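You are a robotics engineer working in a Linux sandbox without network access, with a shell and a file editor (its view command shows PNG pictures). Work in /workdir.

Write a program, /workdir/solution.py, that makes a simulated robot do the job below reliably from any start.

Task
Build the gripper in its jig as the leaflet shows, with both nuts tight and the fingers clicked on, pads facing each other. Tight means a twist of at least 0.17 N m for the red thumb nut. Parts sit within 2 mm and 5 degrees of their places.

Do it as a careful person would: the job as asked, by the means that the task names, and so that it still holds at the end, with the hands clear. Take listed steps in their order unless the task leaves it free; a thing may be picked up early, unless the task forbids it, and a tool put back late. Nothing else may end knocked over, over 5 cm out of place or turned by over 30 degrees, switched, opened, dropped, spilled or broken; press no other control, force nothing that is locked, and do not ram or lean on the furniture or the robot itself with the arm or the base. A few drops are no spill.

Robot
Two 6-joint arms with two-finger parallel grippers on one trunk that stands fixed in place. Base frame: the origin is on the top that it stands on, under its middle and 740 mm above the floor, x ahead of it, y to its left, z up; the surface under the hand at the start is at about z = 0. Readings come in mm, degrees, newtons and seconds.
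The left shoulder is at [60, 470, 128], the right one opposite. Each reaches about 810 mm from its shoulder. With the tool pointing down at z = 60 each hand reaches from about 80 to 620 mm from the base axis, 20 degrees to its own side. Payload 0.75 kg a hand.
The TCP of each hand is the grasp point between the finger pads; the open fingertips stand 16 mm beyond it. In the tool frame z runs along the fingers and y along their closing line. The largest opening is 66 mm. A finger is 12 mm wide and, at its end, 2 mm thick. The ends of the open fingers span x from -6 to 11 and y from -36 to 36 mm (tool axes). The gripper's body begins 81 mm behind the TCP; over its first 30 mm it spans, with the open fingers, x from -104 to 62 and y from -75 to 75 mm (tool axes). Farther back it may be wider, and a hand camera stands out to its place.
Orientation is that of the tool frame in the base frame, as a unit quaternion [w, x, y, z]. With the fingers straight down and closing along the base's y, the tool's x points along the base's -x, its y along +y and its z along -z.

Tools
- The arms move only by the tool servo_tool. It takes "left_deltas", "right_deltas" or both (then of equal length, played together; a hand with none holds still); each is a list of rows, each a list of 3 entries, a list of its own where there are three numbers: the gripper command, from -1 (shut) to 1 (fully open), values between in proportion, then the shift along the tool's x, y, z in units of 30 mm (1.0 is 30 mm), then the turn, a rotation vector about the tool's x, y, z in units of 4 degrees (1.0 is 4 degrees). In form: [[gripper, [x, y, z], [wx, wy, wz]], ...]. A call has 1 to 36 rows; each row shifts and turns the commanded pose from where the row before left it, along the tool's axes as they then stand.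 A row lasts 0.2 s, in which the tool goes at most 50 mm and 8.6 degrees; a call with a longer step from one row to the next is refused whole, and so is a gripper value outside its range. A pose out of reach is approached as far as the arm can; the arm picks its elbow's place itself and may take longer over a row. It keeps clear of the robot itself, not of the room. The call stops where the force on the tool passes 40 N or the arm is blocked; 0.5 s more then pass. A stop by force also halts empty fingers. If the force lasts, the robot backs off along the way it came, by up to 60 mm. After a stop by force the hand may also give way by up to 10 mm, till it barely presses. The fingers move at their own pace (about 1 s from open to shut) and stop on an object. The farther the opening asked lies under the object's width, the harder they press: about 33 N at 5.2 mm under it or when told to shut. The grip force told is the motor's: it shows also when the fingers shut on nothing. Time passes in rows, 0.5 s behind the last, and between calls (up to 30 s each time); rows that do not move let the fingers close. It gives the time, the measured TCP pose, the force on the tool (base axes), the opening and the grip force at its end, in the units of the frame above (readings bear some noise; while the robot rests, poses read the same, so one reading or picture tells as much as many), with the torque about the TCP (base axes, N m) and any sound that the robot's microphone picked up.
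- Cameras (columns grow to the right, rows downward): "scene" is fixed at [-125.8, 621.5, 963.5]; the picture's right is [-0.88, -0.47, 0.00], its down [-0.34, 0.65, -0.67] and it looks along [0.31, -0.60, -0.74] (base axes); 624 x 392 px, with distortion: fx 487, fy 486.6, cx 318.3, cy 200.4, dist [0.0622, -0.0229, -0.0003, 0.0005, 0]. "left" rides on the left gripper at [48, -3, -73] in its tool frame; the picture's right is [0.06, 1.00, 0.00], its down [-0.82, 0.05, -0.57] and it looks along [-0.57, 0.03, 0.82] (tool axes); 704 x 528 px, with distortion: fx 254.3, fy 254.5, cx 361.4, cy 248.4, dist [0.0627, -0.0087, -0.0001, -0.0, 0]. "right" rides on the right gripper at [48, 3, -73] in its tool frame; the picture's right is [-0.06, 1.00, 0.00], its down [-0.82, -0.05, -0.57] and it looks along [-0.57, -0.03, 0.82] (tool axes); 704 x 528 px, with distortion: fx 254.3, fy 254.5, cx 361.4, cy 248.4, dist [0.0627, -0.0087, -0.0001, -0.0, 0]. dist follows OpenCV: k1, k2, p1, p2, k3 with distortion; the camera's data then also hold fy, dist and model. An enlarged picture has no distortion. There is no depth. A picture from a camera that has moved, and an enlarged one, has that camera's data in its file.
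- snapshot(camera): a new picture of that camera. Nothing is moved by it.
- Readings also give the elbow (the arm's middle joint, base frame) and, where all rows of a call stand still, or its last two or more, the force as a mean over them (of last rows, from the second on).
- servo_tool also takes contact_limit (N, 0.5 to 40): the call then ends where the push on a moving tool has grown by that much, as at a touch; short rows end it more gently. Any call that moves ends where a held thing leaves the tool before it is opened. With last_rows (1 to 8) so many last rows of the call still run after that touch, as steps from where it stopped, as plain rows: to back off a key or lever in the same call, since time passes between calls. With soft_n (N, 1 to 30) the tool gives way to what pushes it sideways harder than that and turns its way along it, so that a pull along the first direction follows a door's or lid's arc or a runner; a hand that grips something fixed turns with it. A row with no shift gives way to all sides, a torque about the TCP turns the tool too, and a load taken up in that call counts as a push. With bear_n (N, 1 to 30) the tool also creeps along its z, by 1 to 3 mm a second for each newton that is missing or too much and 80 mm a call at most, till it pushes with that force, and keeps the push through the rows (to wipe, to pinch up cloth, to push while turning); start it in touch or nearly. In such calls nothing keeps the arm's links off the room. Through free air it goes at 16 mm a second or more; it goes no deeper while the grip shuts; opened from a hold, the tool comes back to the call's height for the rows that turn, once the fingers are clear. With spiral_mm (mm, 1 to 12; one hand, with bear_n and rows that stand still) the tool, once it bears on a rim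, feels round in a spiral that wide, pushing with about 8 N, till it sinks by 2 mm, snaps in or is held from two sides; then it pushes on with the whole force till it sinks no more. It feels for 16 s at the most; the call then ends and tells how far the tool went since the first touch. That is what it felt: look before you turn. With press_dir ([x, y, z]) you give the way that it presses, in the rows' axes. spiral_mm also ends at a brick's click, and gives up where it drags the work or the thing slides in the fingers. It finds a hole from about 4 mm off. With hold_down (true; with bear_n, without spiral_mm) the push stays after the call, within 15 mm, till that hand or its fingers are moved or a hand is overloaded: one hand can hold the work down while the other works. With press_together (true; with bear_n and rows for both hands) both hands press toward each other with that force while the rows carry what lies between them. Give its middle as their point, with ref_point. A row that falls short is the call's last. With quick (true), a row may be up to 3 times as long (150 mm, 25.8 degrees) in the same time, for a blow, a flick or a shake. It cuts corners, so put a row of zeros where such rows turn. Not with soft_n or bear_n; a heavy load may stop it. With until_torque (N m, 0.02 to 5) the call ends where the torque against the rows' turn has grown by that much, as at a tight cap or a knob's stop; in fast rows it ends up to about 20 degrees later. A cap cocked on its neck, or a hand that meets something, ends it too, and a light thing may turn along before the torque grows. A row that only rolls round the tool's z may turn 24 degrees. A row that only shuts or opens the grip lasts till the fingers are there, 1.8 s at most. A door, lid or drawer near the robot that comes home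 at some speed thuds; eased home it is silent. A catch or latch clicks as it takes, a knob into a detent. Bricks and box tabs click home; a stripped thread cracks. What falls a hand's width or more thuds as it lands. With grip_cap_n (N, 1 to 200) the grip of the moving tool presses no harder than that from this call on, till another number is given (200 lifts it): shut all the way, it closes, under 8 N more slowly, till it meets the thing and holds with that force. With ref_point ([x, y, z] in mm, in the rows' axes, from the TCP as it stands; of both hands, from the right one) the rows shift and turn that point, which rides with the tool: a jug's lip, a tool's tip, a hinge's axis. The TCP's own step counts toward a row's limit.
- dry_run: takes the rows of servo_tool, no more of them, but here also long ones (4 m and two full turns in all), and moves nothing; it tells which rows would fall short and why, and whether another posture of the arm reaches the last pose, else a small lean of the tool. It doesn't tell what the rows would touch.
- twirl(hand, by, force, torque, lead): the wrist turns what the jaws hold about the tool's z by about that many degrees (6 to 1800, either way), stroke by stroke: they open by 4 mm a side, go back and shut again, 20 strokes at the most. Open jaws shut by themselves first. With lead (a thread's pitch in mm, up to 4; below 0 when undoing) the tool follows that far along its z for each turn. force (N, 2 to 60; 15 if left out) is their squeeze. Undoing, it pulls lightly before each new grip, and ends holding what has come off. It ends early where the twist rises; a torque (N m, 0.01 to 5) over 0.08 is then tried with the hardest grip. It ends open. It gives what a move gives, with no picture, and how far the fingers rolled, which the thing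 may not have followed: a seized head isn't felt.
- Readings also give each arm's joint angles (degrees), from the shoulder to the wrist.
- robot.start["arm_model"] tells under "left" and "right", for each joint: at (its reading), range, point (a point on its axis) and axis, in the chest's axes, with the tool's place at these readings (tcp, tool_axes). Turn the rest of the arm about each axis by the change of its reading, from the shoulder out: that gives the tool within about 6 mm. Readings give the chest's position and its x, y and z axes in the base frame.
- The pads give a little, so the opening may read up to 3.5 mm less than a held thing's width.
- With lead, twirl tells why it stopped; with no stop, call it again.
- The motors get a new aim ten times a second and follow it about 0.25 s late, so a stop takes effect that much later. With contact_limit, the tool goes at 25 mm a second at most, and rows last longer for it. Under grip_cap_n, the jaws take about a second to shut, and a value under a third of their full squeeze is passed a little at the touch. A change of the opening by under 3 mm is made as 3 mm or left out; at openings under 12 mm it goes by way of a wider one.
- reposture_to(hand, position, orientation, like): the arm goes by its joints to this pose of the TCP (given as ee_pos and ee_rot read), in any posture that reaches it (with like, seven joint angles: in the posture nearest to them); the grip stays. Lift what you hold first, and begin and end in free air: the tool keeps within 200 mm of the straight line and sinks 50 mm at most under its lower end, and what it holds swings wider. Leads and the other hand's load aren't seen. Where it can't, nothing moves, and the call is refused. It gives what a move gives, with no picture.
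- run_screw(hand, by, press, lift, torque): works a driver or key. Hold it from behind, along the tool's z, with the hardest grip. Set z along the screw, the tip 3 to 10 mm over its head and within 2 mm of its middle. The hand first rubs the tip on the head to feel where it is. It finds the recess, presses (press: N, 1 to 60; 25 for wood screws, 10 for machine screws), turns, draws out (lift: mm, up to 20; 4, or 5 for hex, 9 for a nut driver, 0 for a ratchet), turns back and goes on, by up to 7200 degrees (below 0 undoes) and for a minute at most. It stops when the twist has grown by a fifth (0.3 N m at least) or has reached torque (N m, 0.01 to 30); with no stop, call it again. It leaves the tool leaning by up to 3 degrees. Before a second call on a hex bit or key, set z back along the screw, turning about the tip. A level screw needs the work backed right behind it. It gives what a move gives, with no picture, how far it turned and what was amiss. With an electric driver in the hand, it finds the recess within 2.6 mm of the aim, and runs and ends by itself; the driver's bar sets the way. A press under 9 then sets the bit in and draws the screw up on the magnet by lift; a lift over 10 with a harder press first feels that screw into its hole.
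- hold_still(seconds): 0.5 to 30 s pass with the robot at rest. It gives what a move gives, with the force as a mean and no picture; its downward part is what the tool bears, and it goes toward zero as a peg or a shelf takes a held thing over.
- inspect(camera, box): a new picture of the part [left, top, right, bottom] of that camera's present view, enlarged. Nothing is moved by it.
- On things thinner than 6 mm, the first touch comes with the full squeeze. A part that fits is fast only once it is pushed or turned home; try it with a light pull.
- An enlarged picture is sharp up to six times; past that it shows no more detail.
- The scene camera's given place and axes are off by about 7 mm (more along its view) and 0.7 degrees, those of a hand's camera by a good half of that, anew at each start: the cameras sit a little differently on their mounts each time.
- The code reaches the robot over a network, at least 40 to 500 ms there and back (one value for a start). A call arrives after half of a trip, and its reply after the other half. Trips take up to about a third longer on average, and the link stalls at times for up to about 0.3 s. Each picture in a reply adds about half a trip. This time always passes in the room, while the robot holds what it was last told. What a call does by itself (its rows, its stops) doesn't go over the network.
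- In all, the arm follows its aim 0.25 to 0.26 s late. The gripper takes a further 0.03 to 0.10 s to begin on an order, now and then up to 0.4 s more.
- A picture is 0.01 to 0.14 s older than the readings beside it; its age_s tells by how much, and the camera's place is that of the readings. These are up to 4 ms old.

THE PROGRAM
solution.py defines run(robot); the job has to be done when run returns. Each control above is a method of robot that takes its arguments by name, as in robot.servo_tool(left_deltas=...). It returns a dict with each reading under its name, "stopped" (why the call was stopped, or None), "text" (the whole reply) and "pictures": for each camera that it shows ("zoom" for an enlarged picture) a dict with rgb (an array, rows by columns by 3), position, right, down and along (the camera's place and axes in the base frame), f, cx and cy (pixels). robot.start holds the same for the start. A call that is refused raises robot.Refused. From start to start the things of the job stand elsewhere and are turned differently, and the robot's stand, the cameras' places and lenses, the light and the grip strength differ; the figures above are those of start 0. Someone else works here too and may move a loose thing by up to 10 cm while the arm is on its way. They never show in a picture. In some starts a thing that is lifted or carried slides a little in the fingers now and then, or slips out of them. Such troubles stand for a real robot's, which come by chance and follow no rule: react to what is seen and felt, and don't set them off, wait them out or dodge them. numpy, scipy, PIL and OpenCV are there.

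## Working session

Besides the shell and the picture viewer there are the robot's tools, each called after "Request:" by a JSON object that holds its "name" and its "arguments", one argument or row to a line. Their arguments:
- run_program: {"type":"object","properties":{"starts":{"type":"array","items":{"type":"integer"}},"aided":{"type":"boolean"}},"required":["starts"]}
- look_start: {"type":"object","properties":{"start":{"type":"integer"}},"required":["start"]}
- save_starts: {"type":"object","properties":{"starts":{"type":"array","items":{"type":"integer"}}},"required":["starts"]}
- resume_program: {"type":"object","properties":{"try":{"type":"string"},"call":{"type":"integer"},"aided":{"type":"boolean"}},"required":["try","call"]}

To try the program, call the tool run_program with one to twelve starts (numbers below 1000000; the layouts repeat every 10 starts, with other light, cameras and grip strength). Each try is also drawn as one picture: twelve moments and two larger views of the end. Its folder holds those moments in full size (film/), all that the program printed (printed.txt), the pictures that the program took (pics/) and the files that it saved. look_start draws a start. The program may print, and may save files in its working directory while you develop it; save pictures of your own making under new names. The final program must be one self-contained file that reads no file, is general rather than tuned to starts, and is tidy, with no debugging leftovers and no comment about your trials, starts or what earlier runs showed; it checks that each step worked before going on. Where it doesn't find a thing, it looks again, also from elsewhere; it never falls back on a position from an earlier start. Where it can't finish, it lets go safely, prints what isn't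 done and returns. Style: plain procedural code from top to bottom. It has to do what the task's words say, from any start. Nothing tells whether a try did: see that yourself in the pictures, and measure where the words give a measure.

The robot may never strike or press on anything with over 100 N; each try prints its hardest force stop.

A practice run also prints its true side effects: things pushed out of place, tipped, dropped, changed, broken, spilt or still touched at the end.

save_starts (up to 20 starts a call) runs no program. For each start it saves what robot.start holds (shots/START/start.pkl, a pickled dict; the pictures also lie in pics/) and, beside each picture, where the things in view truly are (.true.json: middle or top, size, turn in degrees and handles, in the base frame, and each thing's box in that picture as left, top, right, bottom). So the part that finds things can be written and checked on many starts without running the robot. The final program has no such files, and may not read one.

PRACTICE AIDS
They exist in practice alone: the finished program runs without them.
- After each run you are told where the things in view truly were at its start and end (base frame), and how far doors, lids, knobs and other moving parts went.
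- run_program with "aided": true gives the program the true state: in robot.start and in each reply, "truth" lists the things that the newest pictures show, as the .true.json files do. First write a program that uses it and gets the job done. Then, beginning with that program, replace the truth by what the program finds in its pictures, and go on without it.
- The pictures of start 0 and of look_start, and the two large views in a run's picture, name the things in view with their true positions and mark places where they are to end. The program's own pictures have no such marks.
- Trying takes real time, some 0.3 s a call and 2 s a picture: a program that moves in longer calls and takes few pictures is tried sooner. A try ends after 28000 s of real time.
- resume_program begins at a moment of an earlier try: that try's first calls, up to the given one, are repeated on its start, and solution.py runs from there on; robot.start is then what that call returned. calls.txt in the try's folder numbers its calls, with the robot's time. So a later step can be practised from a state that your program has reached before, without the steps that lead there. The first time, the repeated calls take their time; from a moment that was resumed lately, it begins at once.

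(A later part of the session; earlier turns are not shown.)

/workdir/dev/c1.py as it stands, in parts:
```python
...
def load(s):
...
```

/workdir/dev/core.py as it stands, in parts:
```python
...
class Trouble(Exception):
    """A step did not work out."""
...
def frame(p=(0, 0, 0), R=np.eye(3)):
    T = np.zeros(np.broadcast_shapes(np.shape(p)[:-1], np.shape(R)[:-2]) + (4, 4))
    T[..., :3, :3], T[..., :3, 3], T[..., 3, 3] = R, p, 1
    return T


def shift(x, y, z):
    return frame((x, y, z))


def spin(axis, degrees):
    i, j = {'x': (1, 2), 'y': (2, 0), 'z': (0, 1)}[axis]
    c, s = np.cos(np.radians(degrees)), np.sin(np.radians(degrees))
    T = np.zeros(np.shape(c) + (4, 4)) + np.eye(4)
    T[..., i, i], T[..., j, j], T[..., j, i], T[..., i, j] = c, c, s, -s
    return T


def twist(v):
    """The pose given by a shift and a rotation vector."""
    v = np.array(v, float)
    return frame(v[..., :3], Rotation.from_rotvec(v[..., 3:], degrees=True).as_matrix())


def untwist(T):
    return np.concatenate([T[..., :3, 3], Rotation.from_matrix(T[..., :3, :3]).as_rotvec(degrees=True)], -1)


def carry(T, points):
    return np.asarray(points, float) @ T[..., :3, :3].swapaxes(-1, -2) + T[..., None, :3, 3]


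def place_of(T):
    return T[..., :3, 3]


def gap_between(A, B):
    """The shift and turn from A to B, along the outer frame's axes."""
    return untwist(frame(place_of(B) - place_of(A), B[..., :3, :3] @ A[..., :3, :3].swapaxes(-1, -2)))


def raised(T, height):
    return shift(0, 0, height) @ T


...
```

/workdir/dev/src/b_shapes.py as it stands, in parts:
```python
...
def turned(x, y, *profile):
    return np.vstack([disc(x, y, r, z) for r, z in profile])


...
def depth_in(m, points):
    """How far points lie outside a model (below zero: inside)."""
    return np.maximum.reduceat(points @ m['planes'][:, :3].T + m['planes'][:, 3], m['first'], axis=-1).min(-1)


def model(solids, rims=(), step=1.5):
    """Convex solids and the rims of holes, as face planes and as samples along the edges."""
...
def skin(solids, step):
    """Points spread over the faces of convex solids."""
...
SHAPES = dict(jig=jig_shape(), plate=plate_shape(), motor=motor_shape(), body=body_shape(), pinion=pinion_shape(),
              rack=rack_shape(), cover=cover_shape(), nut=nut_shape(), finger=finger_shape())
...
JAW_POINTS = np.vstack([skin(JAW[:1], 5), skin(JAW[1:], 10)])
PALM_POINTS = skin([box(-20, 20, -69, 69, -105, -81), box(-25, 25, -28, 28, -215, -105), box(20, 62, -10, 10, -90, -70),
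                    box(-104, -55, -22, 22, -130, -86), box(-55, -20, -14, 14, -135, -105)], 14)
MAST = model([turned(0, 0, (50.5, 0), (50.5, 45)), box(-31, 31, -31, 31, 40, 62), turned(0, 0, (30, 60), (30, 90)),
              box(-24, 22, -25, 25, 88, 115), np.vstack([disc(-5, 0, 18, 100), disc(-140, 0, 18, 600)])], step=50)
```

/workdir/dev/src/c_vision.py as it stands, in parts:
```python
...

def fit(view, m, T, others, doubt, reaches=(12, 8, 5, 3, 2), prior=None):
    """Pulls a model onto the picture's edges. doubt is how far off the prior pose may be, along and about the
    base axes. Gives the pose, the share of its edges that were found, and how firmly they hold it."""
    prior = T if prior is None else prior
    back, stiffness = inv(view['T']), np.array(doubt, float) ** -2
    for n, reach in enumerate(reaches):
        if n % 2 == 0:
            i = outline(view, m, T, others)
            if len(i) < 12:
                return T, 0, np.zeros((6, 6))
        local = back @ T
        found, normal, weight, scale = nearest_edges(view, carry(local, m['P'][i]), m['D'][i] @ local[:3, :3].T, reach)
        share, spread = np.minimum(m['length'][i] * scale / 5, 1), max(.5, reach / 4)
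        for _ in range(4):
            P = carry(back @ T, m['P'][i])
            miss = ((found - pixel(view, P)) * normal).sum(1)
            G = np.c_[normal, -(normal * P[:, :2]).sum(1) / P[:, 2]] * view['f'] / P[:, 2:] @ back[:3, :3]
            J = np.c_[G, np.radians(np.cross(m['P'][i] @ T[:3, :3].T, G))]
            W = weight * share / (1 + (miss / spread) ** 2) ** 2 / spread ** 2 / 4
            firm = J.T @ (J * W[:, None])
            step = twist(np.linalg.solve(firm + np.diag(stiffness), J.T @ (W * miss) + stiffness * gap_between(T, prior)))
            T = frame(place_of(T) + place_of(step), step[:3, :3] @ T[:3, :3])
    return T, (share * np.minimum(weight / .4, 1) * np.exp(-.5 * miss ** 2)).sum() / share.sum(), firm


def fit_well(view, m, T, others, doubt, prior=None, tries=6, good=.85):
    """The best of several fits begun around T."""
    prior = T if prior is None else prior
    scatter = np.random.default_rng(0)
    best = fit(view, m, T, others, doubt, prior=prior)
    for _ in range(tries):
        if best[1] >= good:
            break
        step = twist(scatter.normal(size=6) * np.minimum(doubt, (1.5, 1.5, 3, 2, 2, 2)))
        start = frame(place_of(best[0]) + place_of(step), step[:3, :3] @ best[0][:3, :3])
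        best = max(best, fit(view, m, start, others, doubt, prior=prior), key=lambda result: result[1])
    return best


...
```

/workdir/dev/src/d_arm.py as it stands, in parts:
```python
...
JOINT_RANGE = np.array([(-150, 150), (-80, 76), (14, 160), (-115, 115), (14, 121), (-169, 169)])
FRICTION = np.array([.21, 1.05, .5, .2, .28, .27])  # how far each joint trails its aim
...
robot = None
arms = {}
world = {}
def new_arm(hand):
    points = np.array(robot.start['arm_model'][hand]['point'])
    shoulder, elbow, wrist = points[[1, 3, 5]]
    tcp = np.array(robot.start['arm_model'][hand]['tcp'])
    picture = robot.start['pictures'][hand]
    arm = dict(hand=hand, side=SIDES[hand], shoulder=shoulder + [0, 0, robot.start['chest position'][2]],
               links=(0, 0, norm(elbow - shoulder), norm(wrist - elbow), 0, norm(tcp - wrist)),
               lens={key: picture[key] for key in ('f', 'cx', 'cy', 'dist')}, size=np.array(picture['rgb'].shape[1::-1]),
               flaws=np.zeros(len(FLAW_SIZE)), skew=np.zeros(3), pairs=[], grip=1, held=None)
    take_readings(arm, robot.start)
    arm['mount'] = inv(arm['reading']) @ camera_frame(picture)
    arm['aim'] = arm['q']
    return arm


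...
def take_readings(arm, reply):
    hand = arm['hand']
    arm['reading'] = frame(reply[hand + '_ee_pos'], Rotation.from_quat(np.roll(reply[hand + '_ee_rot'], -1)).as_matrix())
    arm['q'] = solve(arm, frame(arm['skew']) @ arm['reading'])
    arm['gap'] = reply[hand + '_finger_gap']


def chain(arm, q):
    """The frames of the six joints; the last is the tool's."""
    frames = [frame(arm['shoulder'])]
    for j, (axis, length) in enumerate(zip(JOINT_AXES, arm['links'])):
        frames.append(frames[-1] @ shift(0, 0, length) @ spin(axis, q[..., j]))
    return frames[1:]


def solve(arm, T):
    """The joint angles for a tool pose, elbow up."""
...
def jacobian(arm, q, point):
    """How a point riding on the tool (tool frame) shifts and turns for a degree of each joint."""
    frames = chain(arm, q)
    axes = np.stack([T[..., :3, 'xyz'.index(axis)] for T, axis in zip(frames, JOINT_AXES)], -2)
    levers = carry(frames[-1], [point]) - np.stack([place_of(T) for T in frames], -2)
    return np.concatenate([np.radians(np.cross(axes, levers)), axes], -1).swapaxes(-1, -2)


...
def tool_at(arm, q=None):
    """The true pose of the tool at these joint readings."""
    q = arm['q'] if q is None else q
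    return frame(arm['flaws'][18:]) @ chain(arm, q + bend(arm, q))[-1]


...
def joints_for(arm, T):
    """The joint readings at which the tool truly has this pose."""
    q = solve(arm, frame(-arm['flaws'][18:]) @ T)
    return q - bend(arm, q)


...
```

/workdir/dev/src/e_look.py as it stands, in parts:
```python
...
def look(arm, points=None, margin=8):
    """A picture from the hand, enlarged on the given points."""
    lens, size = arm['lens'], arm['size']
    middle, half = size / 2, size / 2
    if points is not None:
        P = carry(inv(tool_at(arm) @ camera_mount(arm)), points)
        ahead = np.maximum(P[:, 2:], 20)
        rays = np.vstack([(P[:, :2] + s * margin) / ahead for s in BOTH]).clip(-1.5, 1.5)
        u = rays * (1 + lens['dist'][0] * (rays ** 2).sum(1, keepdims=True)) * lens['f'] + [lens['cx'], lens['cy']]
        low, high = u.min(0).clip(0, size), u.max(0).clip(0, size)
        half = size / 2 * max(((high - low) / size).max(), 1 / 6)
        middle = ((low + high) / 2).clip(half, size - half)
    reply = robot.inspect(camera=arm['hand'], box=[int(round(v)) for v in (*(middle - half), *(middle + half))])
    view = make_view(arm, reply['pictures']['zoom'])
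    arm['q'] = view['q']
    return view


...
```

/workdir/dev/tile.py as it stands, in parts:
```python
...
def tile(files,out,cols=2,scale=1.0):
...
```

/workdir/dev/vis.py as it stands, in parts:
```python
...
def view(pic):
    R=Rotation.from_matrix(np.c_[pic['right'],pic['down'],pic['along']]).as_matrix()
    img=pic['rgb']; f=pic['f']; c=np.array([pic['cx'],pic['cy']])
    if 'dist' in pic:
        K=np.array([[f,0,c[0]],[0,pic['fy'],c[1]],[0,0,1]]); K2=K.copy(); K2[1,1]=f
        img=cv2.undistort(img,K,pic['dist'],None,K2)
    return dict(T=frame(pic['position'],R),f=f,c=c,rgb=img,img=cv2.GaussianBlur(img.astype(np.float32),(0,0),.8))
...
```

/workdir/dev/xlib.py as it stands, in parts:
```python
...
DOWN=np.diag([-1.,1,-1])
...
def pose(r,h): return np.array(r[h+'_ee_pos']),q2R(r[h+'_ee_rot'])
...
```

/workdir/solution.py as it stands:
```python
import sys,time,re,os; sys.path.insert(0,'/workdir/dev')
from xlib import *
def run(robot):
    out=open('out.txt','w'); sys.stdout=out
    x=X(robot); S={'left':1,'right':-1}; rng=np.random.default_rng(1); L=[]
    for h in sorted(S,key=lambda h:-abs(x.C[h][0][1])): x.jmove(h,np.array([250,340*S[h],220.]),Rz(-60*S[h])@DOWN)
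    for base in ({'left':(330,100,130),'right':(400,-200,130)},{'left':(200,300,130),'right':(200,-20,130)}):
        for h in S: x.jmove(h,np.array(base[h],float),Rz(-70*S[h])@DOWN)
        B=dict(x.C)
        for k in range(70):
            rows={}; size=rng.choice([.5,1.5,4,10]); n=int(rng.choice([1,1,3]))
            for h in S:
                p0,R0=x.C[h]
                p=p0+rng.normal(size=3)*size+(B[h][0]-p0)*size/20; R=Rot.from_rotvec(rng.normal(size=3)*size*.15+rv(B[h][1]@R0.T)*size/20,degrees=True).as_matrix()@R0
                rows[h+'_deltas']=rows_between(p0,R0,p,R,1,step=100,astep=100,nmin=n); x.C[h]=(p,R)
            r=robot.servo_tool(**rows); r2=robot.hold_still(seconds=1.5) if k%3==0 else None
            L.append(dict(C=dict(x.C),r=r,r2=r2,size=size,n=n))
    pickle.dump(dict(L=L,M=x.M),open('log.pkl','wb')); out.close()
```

View /workdir/v/a.png

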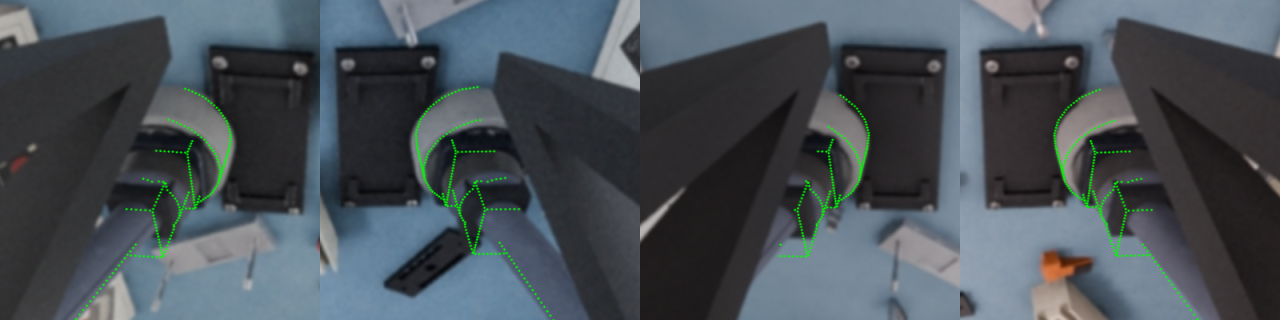

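```bash
cd /workdir; cat runs/010_start5/solution.py; head -c 1500 runs/010_start5/calls.txt; python - <<'EOF'
import pickle
l=pickle.load(open('/workdir/runs/010_start5/log.pkl','rb'))
print(l[3]['read']['text'])
t=l[3]['truth']; print(type(t), t if not isinstance(t,dict) else t.keys())
EOF
```

```text
import sys,time,re,os; sys.path.insert(0,'/workdir/dev')
from xlib import *
JIG={0:(178,-65),1:(155,-45),2:(82,-10),3:(70,0),4:(178,-52),5:(78,0),6:(68,5),7:(80,0),8:(72,-5),9:(190,-55)}
def run(robot):
    out=open('out.txt','w'); sys.stdout=out; t0=time.time(); print(t0)
    s=int(os.getcwd().split('start')[-1]); c=np.array([*JIG[s%10],8.])
    x=X(robot); S={'left':1,'right':-1}
    for h in S:
        if x.C[h][0][2]<240: x.jmove(h,x.C[h][0]*[1,1,0]+[0,0,240],x.C[h][1])
    for h in sorted(S,key=lambda h:-abs(x.C[h][0][1])): x.jmove(h,np.array([200,340*S[h],240.]),Rz(-60*S[h])@DOWN)
    def jig(h,p,R,tag='jig'):
        if x.jmove(h,np.array(p,float),R) is None: return
        x.r=robot.hold_still(seconds=.5)
        p,R=pose(x.r,h); ax=np.array([[0,1,0],[-.82,0,-.57],[-.57,0,.82]]).T; ax=R@Rz(3.4*S[h]*-1)@ax
        pic=dict(position=p+R@CAM[h][0],right=ax[:,0],down=ax[:,1],along=ax[:,2],f=254,cx=361,cy=248)
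        u=project(pic,c+[[a,b,0] for a in(-55,55) for b in (-105,105)])
        lo=np.maximum(u.min(0),0); hi=np.minimum(u.max(0),[704,528]); m=(lo+hi)/2; w=min(max((hi-lo)/[4,3])/2,88); m=np.clip(m,[4*w,3*w],[704-4*w,528-3*w])
        x.shot(h,tag,[m[0]-4*w,m[1]-3*w,m[0]+4*w,m[1]+3*w])
    for h in S:
        for y in (340,200,60):
            x.jmove(h,np.array([120,y*S[h],240.]),Rz(-90*S[h])@DOWN); x.r=robot.hold_still(seconds=.5); x.shot(h,'survey')
        views=[(90,0,140),(180,0,140),(0,0,140)]
        if s in (0,4,9): views=[(90,0,140),(135,0,110),(180,0,110),(200,-15,140),(90,-25,100),(90,15,130),(45,0,110),(0,0,110),(-45,0,140),(-75,0,120),(0,-25,110),(0,0,180),(90,0,180),(90,0,100)]
        for a,t,z in views:
            R=Rz(-a*S[h])@Ry(t)@DOWN
            d=R@np.array([-np.sin(np.radians(7)),0,np.cos(np.radians(7))]); o=R@CAM[h][0]
            k=(z+o[2]-8)/-d[2]
            jig(h,c-d*k-o,R)
        if s in (0,4,9):
            p,R=x.C[h]; R=Rz(-90*S[h])@DOWN; p=c+[0,-25*S[h],110]
            for d,a in (((25,0,0),0),((-25,0,0),0),((0,25,0),0),((0,-25,0),0),((0,0,25),0),((0,0,-20),0),((0,0,0),12),((0,0,0),-12)):
                x.jmove(h,p+d,Rz(a)@R); jig(h,p,R,'hyst')
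        x.jmove(h,np.array([200,340*S[h],240.]),Rz(-60*S[h])@DOWN)
    x.shot('scene','scene')
    print(time.time()-t0)
    x.save(); out.close()
1 0.9 s servo_tool
2 3.2 s servo_tool
3 5.5 s servo_tool
4 6.9 s servo_tool
5 8.0 s hold_still
6 8.2 s snapshot
7 9.7 s servo_tool
8 10.8 s hold_still
9 10.9 s snapshot
10 12.4 s servo_tool
11 13.5 s hold_still
12 13.7 s snapshot
13 15.2 s servo_tool
14 16.3 s hold_still
15 16.4 s inspect
16 19.2 s servo_tool
17 20.3 s hold_still
18 20.4 s inspect
19 25.9 s servo_tool
20 27.0 s hold_still
21 27.1 s inspect
22 29.7 s servo_tool
23 31.2 s servo_tool
24 32.3 s hold_still
25 32.4 s snapshot
26 33.9 s servo_tool
27 35.0 s hold_still
28 35.2 s snapshot
29 36.7 s servo_tool
30 37.8 s hold_still
31 37.9 s snapshot
32 39.5 s servo_tool
33 40.6 s hold_still
34 40.7 s inspect
35 43.3 s servo_tool
36 44.4 s hold_still
37 44.5 s inspect
38 49.9 s servo_tool
39 51.0 s hold_still
40 51.1 s inspect
41 53.7 s servo_tool
42 53.8 s snapshot
time_s: 16.3
left_ee_pos: [84.1, -17.3, 140.6]
left_ee_rot: [0.0, 0.707, 0.707, 0.007]
left_wrist_force: [-0.1, 12.4, -1.5]
left_mean force: [-0.29, 12.84, -2.39]
left_torque: [0.27, 0.09, 0.0]
left_finger_gap: 65.9
left_grasp_force: 0.1
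left_joint angles: [87.5, 27.5, 0.0, 67.6, -0.7, 85.6, -2.6]
left_elbow: [68.1, 279.2, 366.9]
right_ee_pos: [200.6, -341.5, 238.7]
right_ee_rot: [0.003, -0.5, 0.866, 0.003]
right_wrist_force: [4.5, 3.2, 0.9]
right_mean force: [3.08, 3.83, 1.19]
right_torque: [0.01, -0.09, -0.01]
right_finger_gap: 65.9
right_grasp_force: 0.1
right_joint angles: [42.2, -32.2, 0.0, 117.5, 0.2, 94.5, -17.8]
right_elbow: [-21.0, -544.0, 414.1]
chest position: [-0.1, 0.1, 127.9]
chest axes: [[1.0, 0.0, 0.0], [0.0, 1.0, 0.0], [0.0, 0.0, 1.0]]
<class 'list'> [{'name': 'mounting plate', 'centre': [20.0, -154.0, 36.0], 'size': [130.0, 48.0, 72.0], 'yaw': 26.0, 'tilt': 0, 'foot_top_z': [0.0, 72.0]}, {'name': 'gripper motor', 'centre': [172.0, -80.0, 28.0], 'size': [35.0, 35.0, 55.0], 'yaw': 7.0, 'tilt': 0, 'foot_top_z': [0.0, 55.0]}, {'name': 'gripper body', 'centre': [160.0, 97.0, 22.0], 'size': [130.0, 48.0, 44.0], 'yaw': -77.0, 'tilt': 0, 'foot_top_z': [0.0, 45.0]}, {'name': 'brass pinion', 'centre': [266.0, -214.0, 10.0], 'size': [27.0, 27.0, 20.0], 'yaw': -84.0, 'tilt': 0, 'foot_top_z': [0.0, 20.0]}, {'name': 'slotted cover', 'centre': [11.0, 205.0, 4.0], 'size': [130.0, 48.0, 8.0], 'yaw': -123.0, 'tilt': 0, 'foot_top_z': [0.0, 8.0]}, {'name': 'toothed rack', 'centre': [218.0, -146.0, 16.0], 'size': [53.0, 10.0, 32.0], 'yaw': 156.0, 'tilt': 0, 'foot_top_z': [0.0, 32.0]}, {'name': 'toothed rack', 'centre': [170.0, -217.0, 16.0], 'size': [53.0, 10.0, 32.0], 'yaw': -153.0, 'tilt': 0, 'foot_top_z': [0.0, 32.0]}, {'name': 'red thumb nut', 'centre': [145.0, -136.0, 7.0], 'size': [22.0, 22.0, 14.0], 'yaw': -176.0, 'tilt': 0, 'foot_top_z': [0.0, 14.0]}, {'name': 'gripper finger', 'centre': [261.0, 275.0, 6.0], 'size': [19.0, 33.0, 58.0], 'yaw': -164.0, 'tilt': 103, 'foot_top_z': [-10.0, 22.0]}, {'name':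 'red thumb nut', 'centre': [265.0, 162.0, 7.0], 'size': [22.0, 22.0, 14.0], 'yaw': -179.0, 'tilt': 0, 'foot_top_z': [0.0, 14.0]}, {'name': 'gripper finger', 'centre': [241.0, -3.0, 6.0], 'size': [19.0, 33.0, 58.0], 'yaw': -109.0, 'tilt': 103, 'foot_top_z': [-10.0, 22.0]}, {'name': 'gripper leaflet', 'centre': [-194.0, -100.0, 133.0], 'size': [420.0, 193.0, 265.0], 'yaw': 91.0, 'tilt': 0, 'foot_top_z': [0.0, 265.0]}, {'name': 'yellow plug', 'centre': [84.0, -606.0, 7.0], 'size': [14.0, 14.0, 48.0], 'yaw': 90.0, 'tilt': 90, 'foot_top_z': [0.0, 14.0]}]
```

```bash
cd /workdir/dev; cat > src/g_move.py <<'EOF'


# ---------------------------------------------------------------- moving

def read(reply):
    for arm in arms.values():
        take_readings(arm, reply)
        follow_hand(arm)
    return reply


def follow_hand(arm):
    if arm['held']:
        arm['held']['T'] = tool_at(arm) @ arm['hold']


def rows_through(arm, aims):
    poses = chain(arm, np.vstack([arm['aim'], aims]))[-1]
    return [[arm['grip'], (step[:3] / 30).tolist(), (step[3:] / 4).tolist()] for step in untwist(inv(poses[:-1]) @ poses[1:])]


def between(arm, a, b, length=40, turn=7.5):
    """Joint poses from a to b, in steps no longer than this."""
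    poses = chain(arm, np.linspace(a, b, 7))[-1]
    steps = gap_between(poses[:-1], poses[1:])
    n = int(6 * max(norm(steps[:, :3], axis=1).max() / length, norm(steps[:, 3:], axis=1).max() / turn)) + 1
    return np.linspace(a, b, n + 1)[1:]


def servo(arm, rows, **options):
    return read(robot.servo_tool(**{arm['hand'] + '_deltas': rows}, **options))


def send(arm, aims, **options):
    """Takes the motors' aim through these joint poses."""
    aims = np.vstack([between(arm, a, b, 49, 8.4) for a, b in zip([arm['aim'], *aims], aims)])
    for first in range(0, len(aims), 36):
        reply = servo(arm, rows_through(arm, aims[first:first + 36]), **options)
        arm['aim'] = arm['q'] if reply['stopped'] else aims[first:first + 36][-1]
        if reply['stopped']:
            break
    return reply


def drive(arm, goals, pressing=False):
    """Takes the joints through the goals. The aim leads each joint by its friction, and what a joint
    then misses in free air shows where the aim really was."""
    start = expected = arm['q']
    aims, way = [arm['aim']], np.zeros(6)
    for goal in goals:
        moves = np.abs(goal - expected) > .012
        way = np.where(moves, np.sign(goal - expected), way)
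        expected = np.where(moves, goal, expected)
        aims.append(np.where(moves, goal + way * FRICTION, aims[-1]))
    reply = send(arm, aims[1:] + aims[-1:] * 2 + ([] if pressing else [expected]))
    if pressing:
        return reply
    if reply['stopped']:
        raise Trouble('the arm was stopped: ' + reply['stopped'])
    miss = arm['q'] - expected
    if np.abs(miss).max() > 3 or 'out of reach' in reply['text']:
        send(arm, [arm['q']])
        raise Trouble('the arm fell short')
    arm['aim'] = arm['aim'] + .7 * miss * np.abs(way)
    return reply


def line(arm, T, step=20):
    """Joint poses along a straight line of the tool."""
    here = tool_at(arm)
    move = gap_between(here, T)
    n = int(max(norm(move[:3]) / step, norm(move[3:]) / 4)) + 1
    steps = twist(np.outer(np.arange(1, n + 1) / n, move))
    goals = joints_for(arm, frame(place_of(here) + place_of(steps), steps[:, :3, :3] @ here[:3, :3]))
    return goals.clip(*JOINT_RANGE.T)


def lift(arm, height, step=20):
    drive(arm, line(arm, raised(tool_at(arm), height), step))


def shoulder_step(arm, q, point, height):
    """The turn of the shoulder alone that raises the point by this much."""
    return np.eye(6)[1] * height / jacobian(arm, q, point)[2, 1]


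def settle(arm, T, point, above=0, within=.3):
    """Brings a point of the tool exactly to its place at T, or to where the shoulder alone can lower it there."""
    goal = joints_for(arm, T)
    goal = goal + shoulder_step(arm, goal, point, above)
    J = jacobian(arm, goal, point)
    sideways = J - np.outer(J[:, 1], J[2] / J[2, 1])
    sideways[2] = J[2]
    J = sideways / np.array([within, within, .4 + above / 4, 2 * within, 2 * within, 1.2 * within])[:, None]
    for _ in range(8):
        miss = J @ (goal - arm['q'])
        if norm(miss) < 1.3:
            break
        step = np.linalg.solve(J.T @ J + np.diag(FRICTION ** 2 * 30), J.T @ miss)
        step[norm(J * step, axis=0) < .4] = 0
        drive(arm, [arm['q'] + step])


def set_jaws(arm, gap):
    grip = float(np.clip(gap / 33 - 1, -1, 1))
    if grip != arm['grip']:
        arm['grip'] = grip
        servo(arm, [[grip, [0, 0, 0], [0, 0, 0]]])


def hand_points(gap):
    return np.vstack([(JAW_POINTS + [0, gap / 2, 0]) * [1, s, 1] for s in BOTH] + [PALM_POINTS])


def obstacles(*left_out):
    return [(SHAPES[part['kind']], part['T']) for part in parts if not any(part is other for other in left_out)] + FIXED


def distances(points, things):
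    """How far each point lies from the nearest of these things, up to 45 mm."""
    flat = points.reshape(-1, 3)
    gaps = np.full(len(flat), 45.)
    for m, T in things:
        corners = carry(T, m['corners'])
        near = np.flatnonzero(flat[:, 2] < corners[:, 2].max() + 45)
        near = near[((flat[near] > corners.min(0) - 45) & (flat[near] < corners.max(0) + 45)).all(1)]
        gaps[near] = np.minimum(gaps[near], depth_in(m, carry(inv(T), flat[near])))
    return gaps.reshape(points.shape[:-1])


def over_bench(points):
    """How high points lie over the bench and the unknown things on it."""
    cell = np.round((points[..., :2] - BENCH[0, 0, :2]) / CELL).astype(int).clip(0, np.array(BENCH.shape[:2]) - 1)
    return points[..., 2] - world['heights'][cell[..., 0], cell[..., 1]]


def room_for(arm, q, gap, things):
    """How far the hand and forearm keep from these things, and from the bench, at each joint pose."""
    frames = chain(arm, q)
    forearm = carry(frames[3], [(0, 0, -along) for along in range(0, 200, 25)])
    points = np.concatenate([carry(tool_at(arm, q), hand_points(gap)), forearm], -2)
    padding = np.r_[PADDING, [35] * 8]
    return (distances(points, things) - padding).min(-1), (over_bench(points) - padding).min(-1)


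def robot_allows(arm, path):
    picks = np.unique(np.linspace(0, len(path) - 1, 30).round().astype(int))
    return robot.dry_run(**{arm['hand'] + '_deltas': rows_through(arm, path[picks])})['text']


def route_is_clear(arm, corners):
    path = np.vstack([corners[:1]] + [between(arm, a, b, 12, 5) for a, b in zip(corners, corners[1:])])
    things, tools = obstacles(arm['held']), tool_at(arm, path)
    room = np.minimum(*room_for(arm, path, arm['gap'], things))
    if arm['held']:
        points = carry(tools @ arm['hold'], SKINS[arm['held']['kind']])
        room = np.minimum(room, np.minimum(distances(points, things), over_bench(points)).min(-1))
    from_ends = [end + .15 * norm(place_of(tools) - place_of(T), axis=1) for end, T in zip(room[[0, -1]], tools[[0, -1]])]
    return (room > np.minimum(np.minimum(*from_ends) - 3, 16)).all() and 'every row is in reach' in robot_allows(arm, path)


def travel(arm, T):
    """Takes the hand to T through free air: directly, over the things, or drawn in toward the shoulder."""
    for other in arms.values():
        if other is not arm and other['busy']:
            park(other)

    def via(pose, height, radius):
        out = place_of(pose)[:2] - arm['shoulder'][:2]
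        spot = arm['shoulder'][:2] + out * min(1, radius / norm(out))
        return joints_for(arm, frame([*spot, height], pose[:3, :3])).clip(*(JOINT_RANGE + [2, -2]).T)

    here, top = tool_at(arm), max(tool_at(arm)[2, 3], T[2, 3])
    routes = [[]] + [[via(here, top + up, 999), via(T, top + up, 999)] for up in (0, 40, 80, 130)]
    routes += [[via(*end, radius) for end, radius in zip([(here, height)] * 2 + [(T, height)] * 2, (999, near, near, 999))]
               for height in (top + 20, max(top + 60, 200)) for near in (400, 300)]
    for route in routes:
        corners = [arm['q'], *route, joints_for(arm, T)]
        if route_is_clear(arm, corners):
            arm['busy'] = True
            for corner in corners[1:]:
                if np.abs(corner - arm['q']).max() > 1 or corner is corners[-1]:
                    drive(arm, between(arm, arm['q'], corner))
            return
    raise Trouble('no clear way for the hand')


def park(arm):
    arm['busy'] = False
    travel(arm, shift(250, 390 * arm['side'], 240) @ spin('z', -25 * arm['side']) @ DOWN)
    arm['busy'] = False
EOF
python - <<'EOF'
import re
p='/workdir/dev/src/b_shapes.py'; s=open(p).read()
s=s.replace("MAST = model(","PADDING = np.r_[np.tile(np.where(JAW_POINTS[:, 2] < -30, 2, 0), 2), np.full(len(PALM_POINTS), 6)]\nMAST = model(")
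s=s.rstrip()+"""
ARM_FOOT = model([turned(0, 0, (102, 0), (102, 25)), turned(0, 0, (68, 20), (68, 150))], step=50)
FIXED = [(MAST, SAME)] + [(ARM_FOOT, shift(60, 470 * s, 0)) for s in BOTH]
"""
s=s.replace("\nJAW = [","SKINS = {kind: skin(m['solids'], 7) for kind, m in SHAPES.items()}\n\nJAW = [",1)
open(p,'w').write(s)
p='/workdir/dev/src/d_arm.py'; s=open(p).read()
s=s.replace("pairs=[], grip=1, held=None)","grip=1, held=None, busy=False)")
open(p,'w').write(s)
p='/workdir/dev/src/c_vision.py'; s=open(p).read()
s=s.replace('''def fit(view, m, T, others, doubt, reaches=(12, 8, 5, 3, 2), prior=None):
    """Pulls a model onto the picture's edges. doubt is how far off the prior pose may be, along and about the
    base axes. Gives the pose, the share of its edges that were found, and how firmly they hold it."""
    prior = T if prior is None else prior
    back, stiffness = inv(view['T']), np.array(doubt, float) ** -2''','''def fit(view, m, T, others, doubt, reaches=(12, 8, 5, 3, 2), prior=None, axes=SAME):
    """Pulls a model onto the picture's edges. doubt is how far off the prior pose may be, along and about the
    axes. Gives the pose, the share of its edges that were found, and how firmly they hold it."""
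    prior = T if prior is None else prior
    give = np.kron(np.eye(2), axes[:3, :3]) / doubt
    back, stiffness = inv(view['T']), give @ give.T''')
s=s.replace("firm + np.diag(stiffness), J.T @ (W * miss) + stiffness * gap_between","firm + stiffness, J.T @ (W * miss) + stiffness @ gap_between")
s=s.replace("prior=None, tries=6, good=.85):","prior=None, axes=SAME, tries=6, good=.85):").replace("doubt, prior=prior)","doubt, prior=prior, axes=axes)")
s=s.replace("step = twist(scatter.normal(size=6) * np.minimum(doubt, (1.5, 1.5, 3, 2, 2, 2)))","step = twist(np.kron(np.eye(2), axes[:3, :3]) @ (scatter.normal(size=6) * np.minimum(doubt, 2)))")
open(p,'w').write(s)
p='/workdir/dev/src/e_look.py'; s=open(p).read()
s=s.replace("    arm['q'] = view['q']\n","    arm['q'] = view['q']\n    follow_hand(arm)\n")
open(p,'w').write(s)
EOF
python - <<'EOF'
import pickle,collections
for s in range(10):
    names={}
    for l in pickle.load(open(f'/workdir/runs/010_start{s}/log.pkl','rb')):
        for th in l['truth'] or []:
            if not any(k in th['name'] for k in ('plate','motor','body','pinion','cover','rack','nut','finger')): names[th['name']]=th['centre']
    print(s,names)
EOF
grep -n "fall short" -r /workdir/runs/011_start5/*.txt | cut -c1-400 | head -3; grep -n "dry_run" /workdir/runs/011_start5/solution.py
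```

```text
0 {'gripper leaflet': [468.0, -69.0, 133.0], 'yellow plug': [166.0, 555.0, 7.0]}
1 {'gripper leaflet': [480.0, -43.0, 133.0], 'yellow plug': [166.0, 555.0, 7.0]}
2 {'yellow plug': [84.0, -606.0, 7.0], 'gripper leaflet': [-223.0, 64.0, 133.0]}
3 {'yellow plug': [84.0, -606.0, 7.0], 'gripper leaflet': [-232.0, -53.0, 133.0]}
4 {'gripper leaflet': [473.0, -150.0, 133.0], 'yellow plug': [166.0, 555.0, 7.0]}
5 {'yellow plug': [84.0, -606.0, 7.0], 'gripper leaflet': [-194.0, -100.0, 133.0]}
6 {'gripper leaflet': [-223.0, -51.0, 133.0]}
7 {'gripper leaflet': [-226.0, 44.0, 133.0], 'yellow plug': [84.0, -606.0, 7.0]}
8 {'yellow plug': [84.0, -606.0, 7.0], 'gripper leaflet': [-227.0, 48.0, 133.0]}
9 {'gripper leaflet': [491.0, -69.0, 133.0], 'yellow plug': [166.0, 556.0, 7.0]}
```

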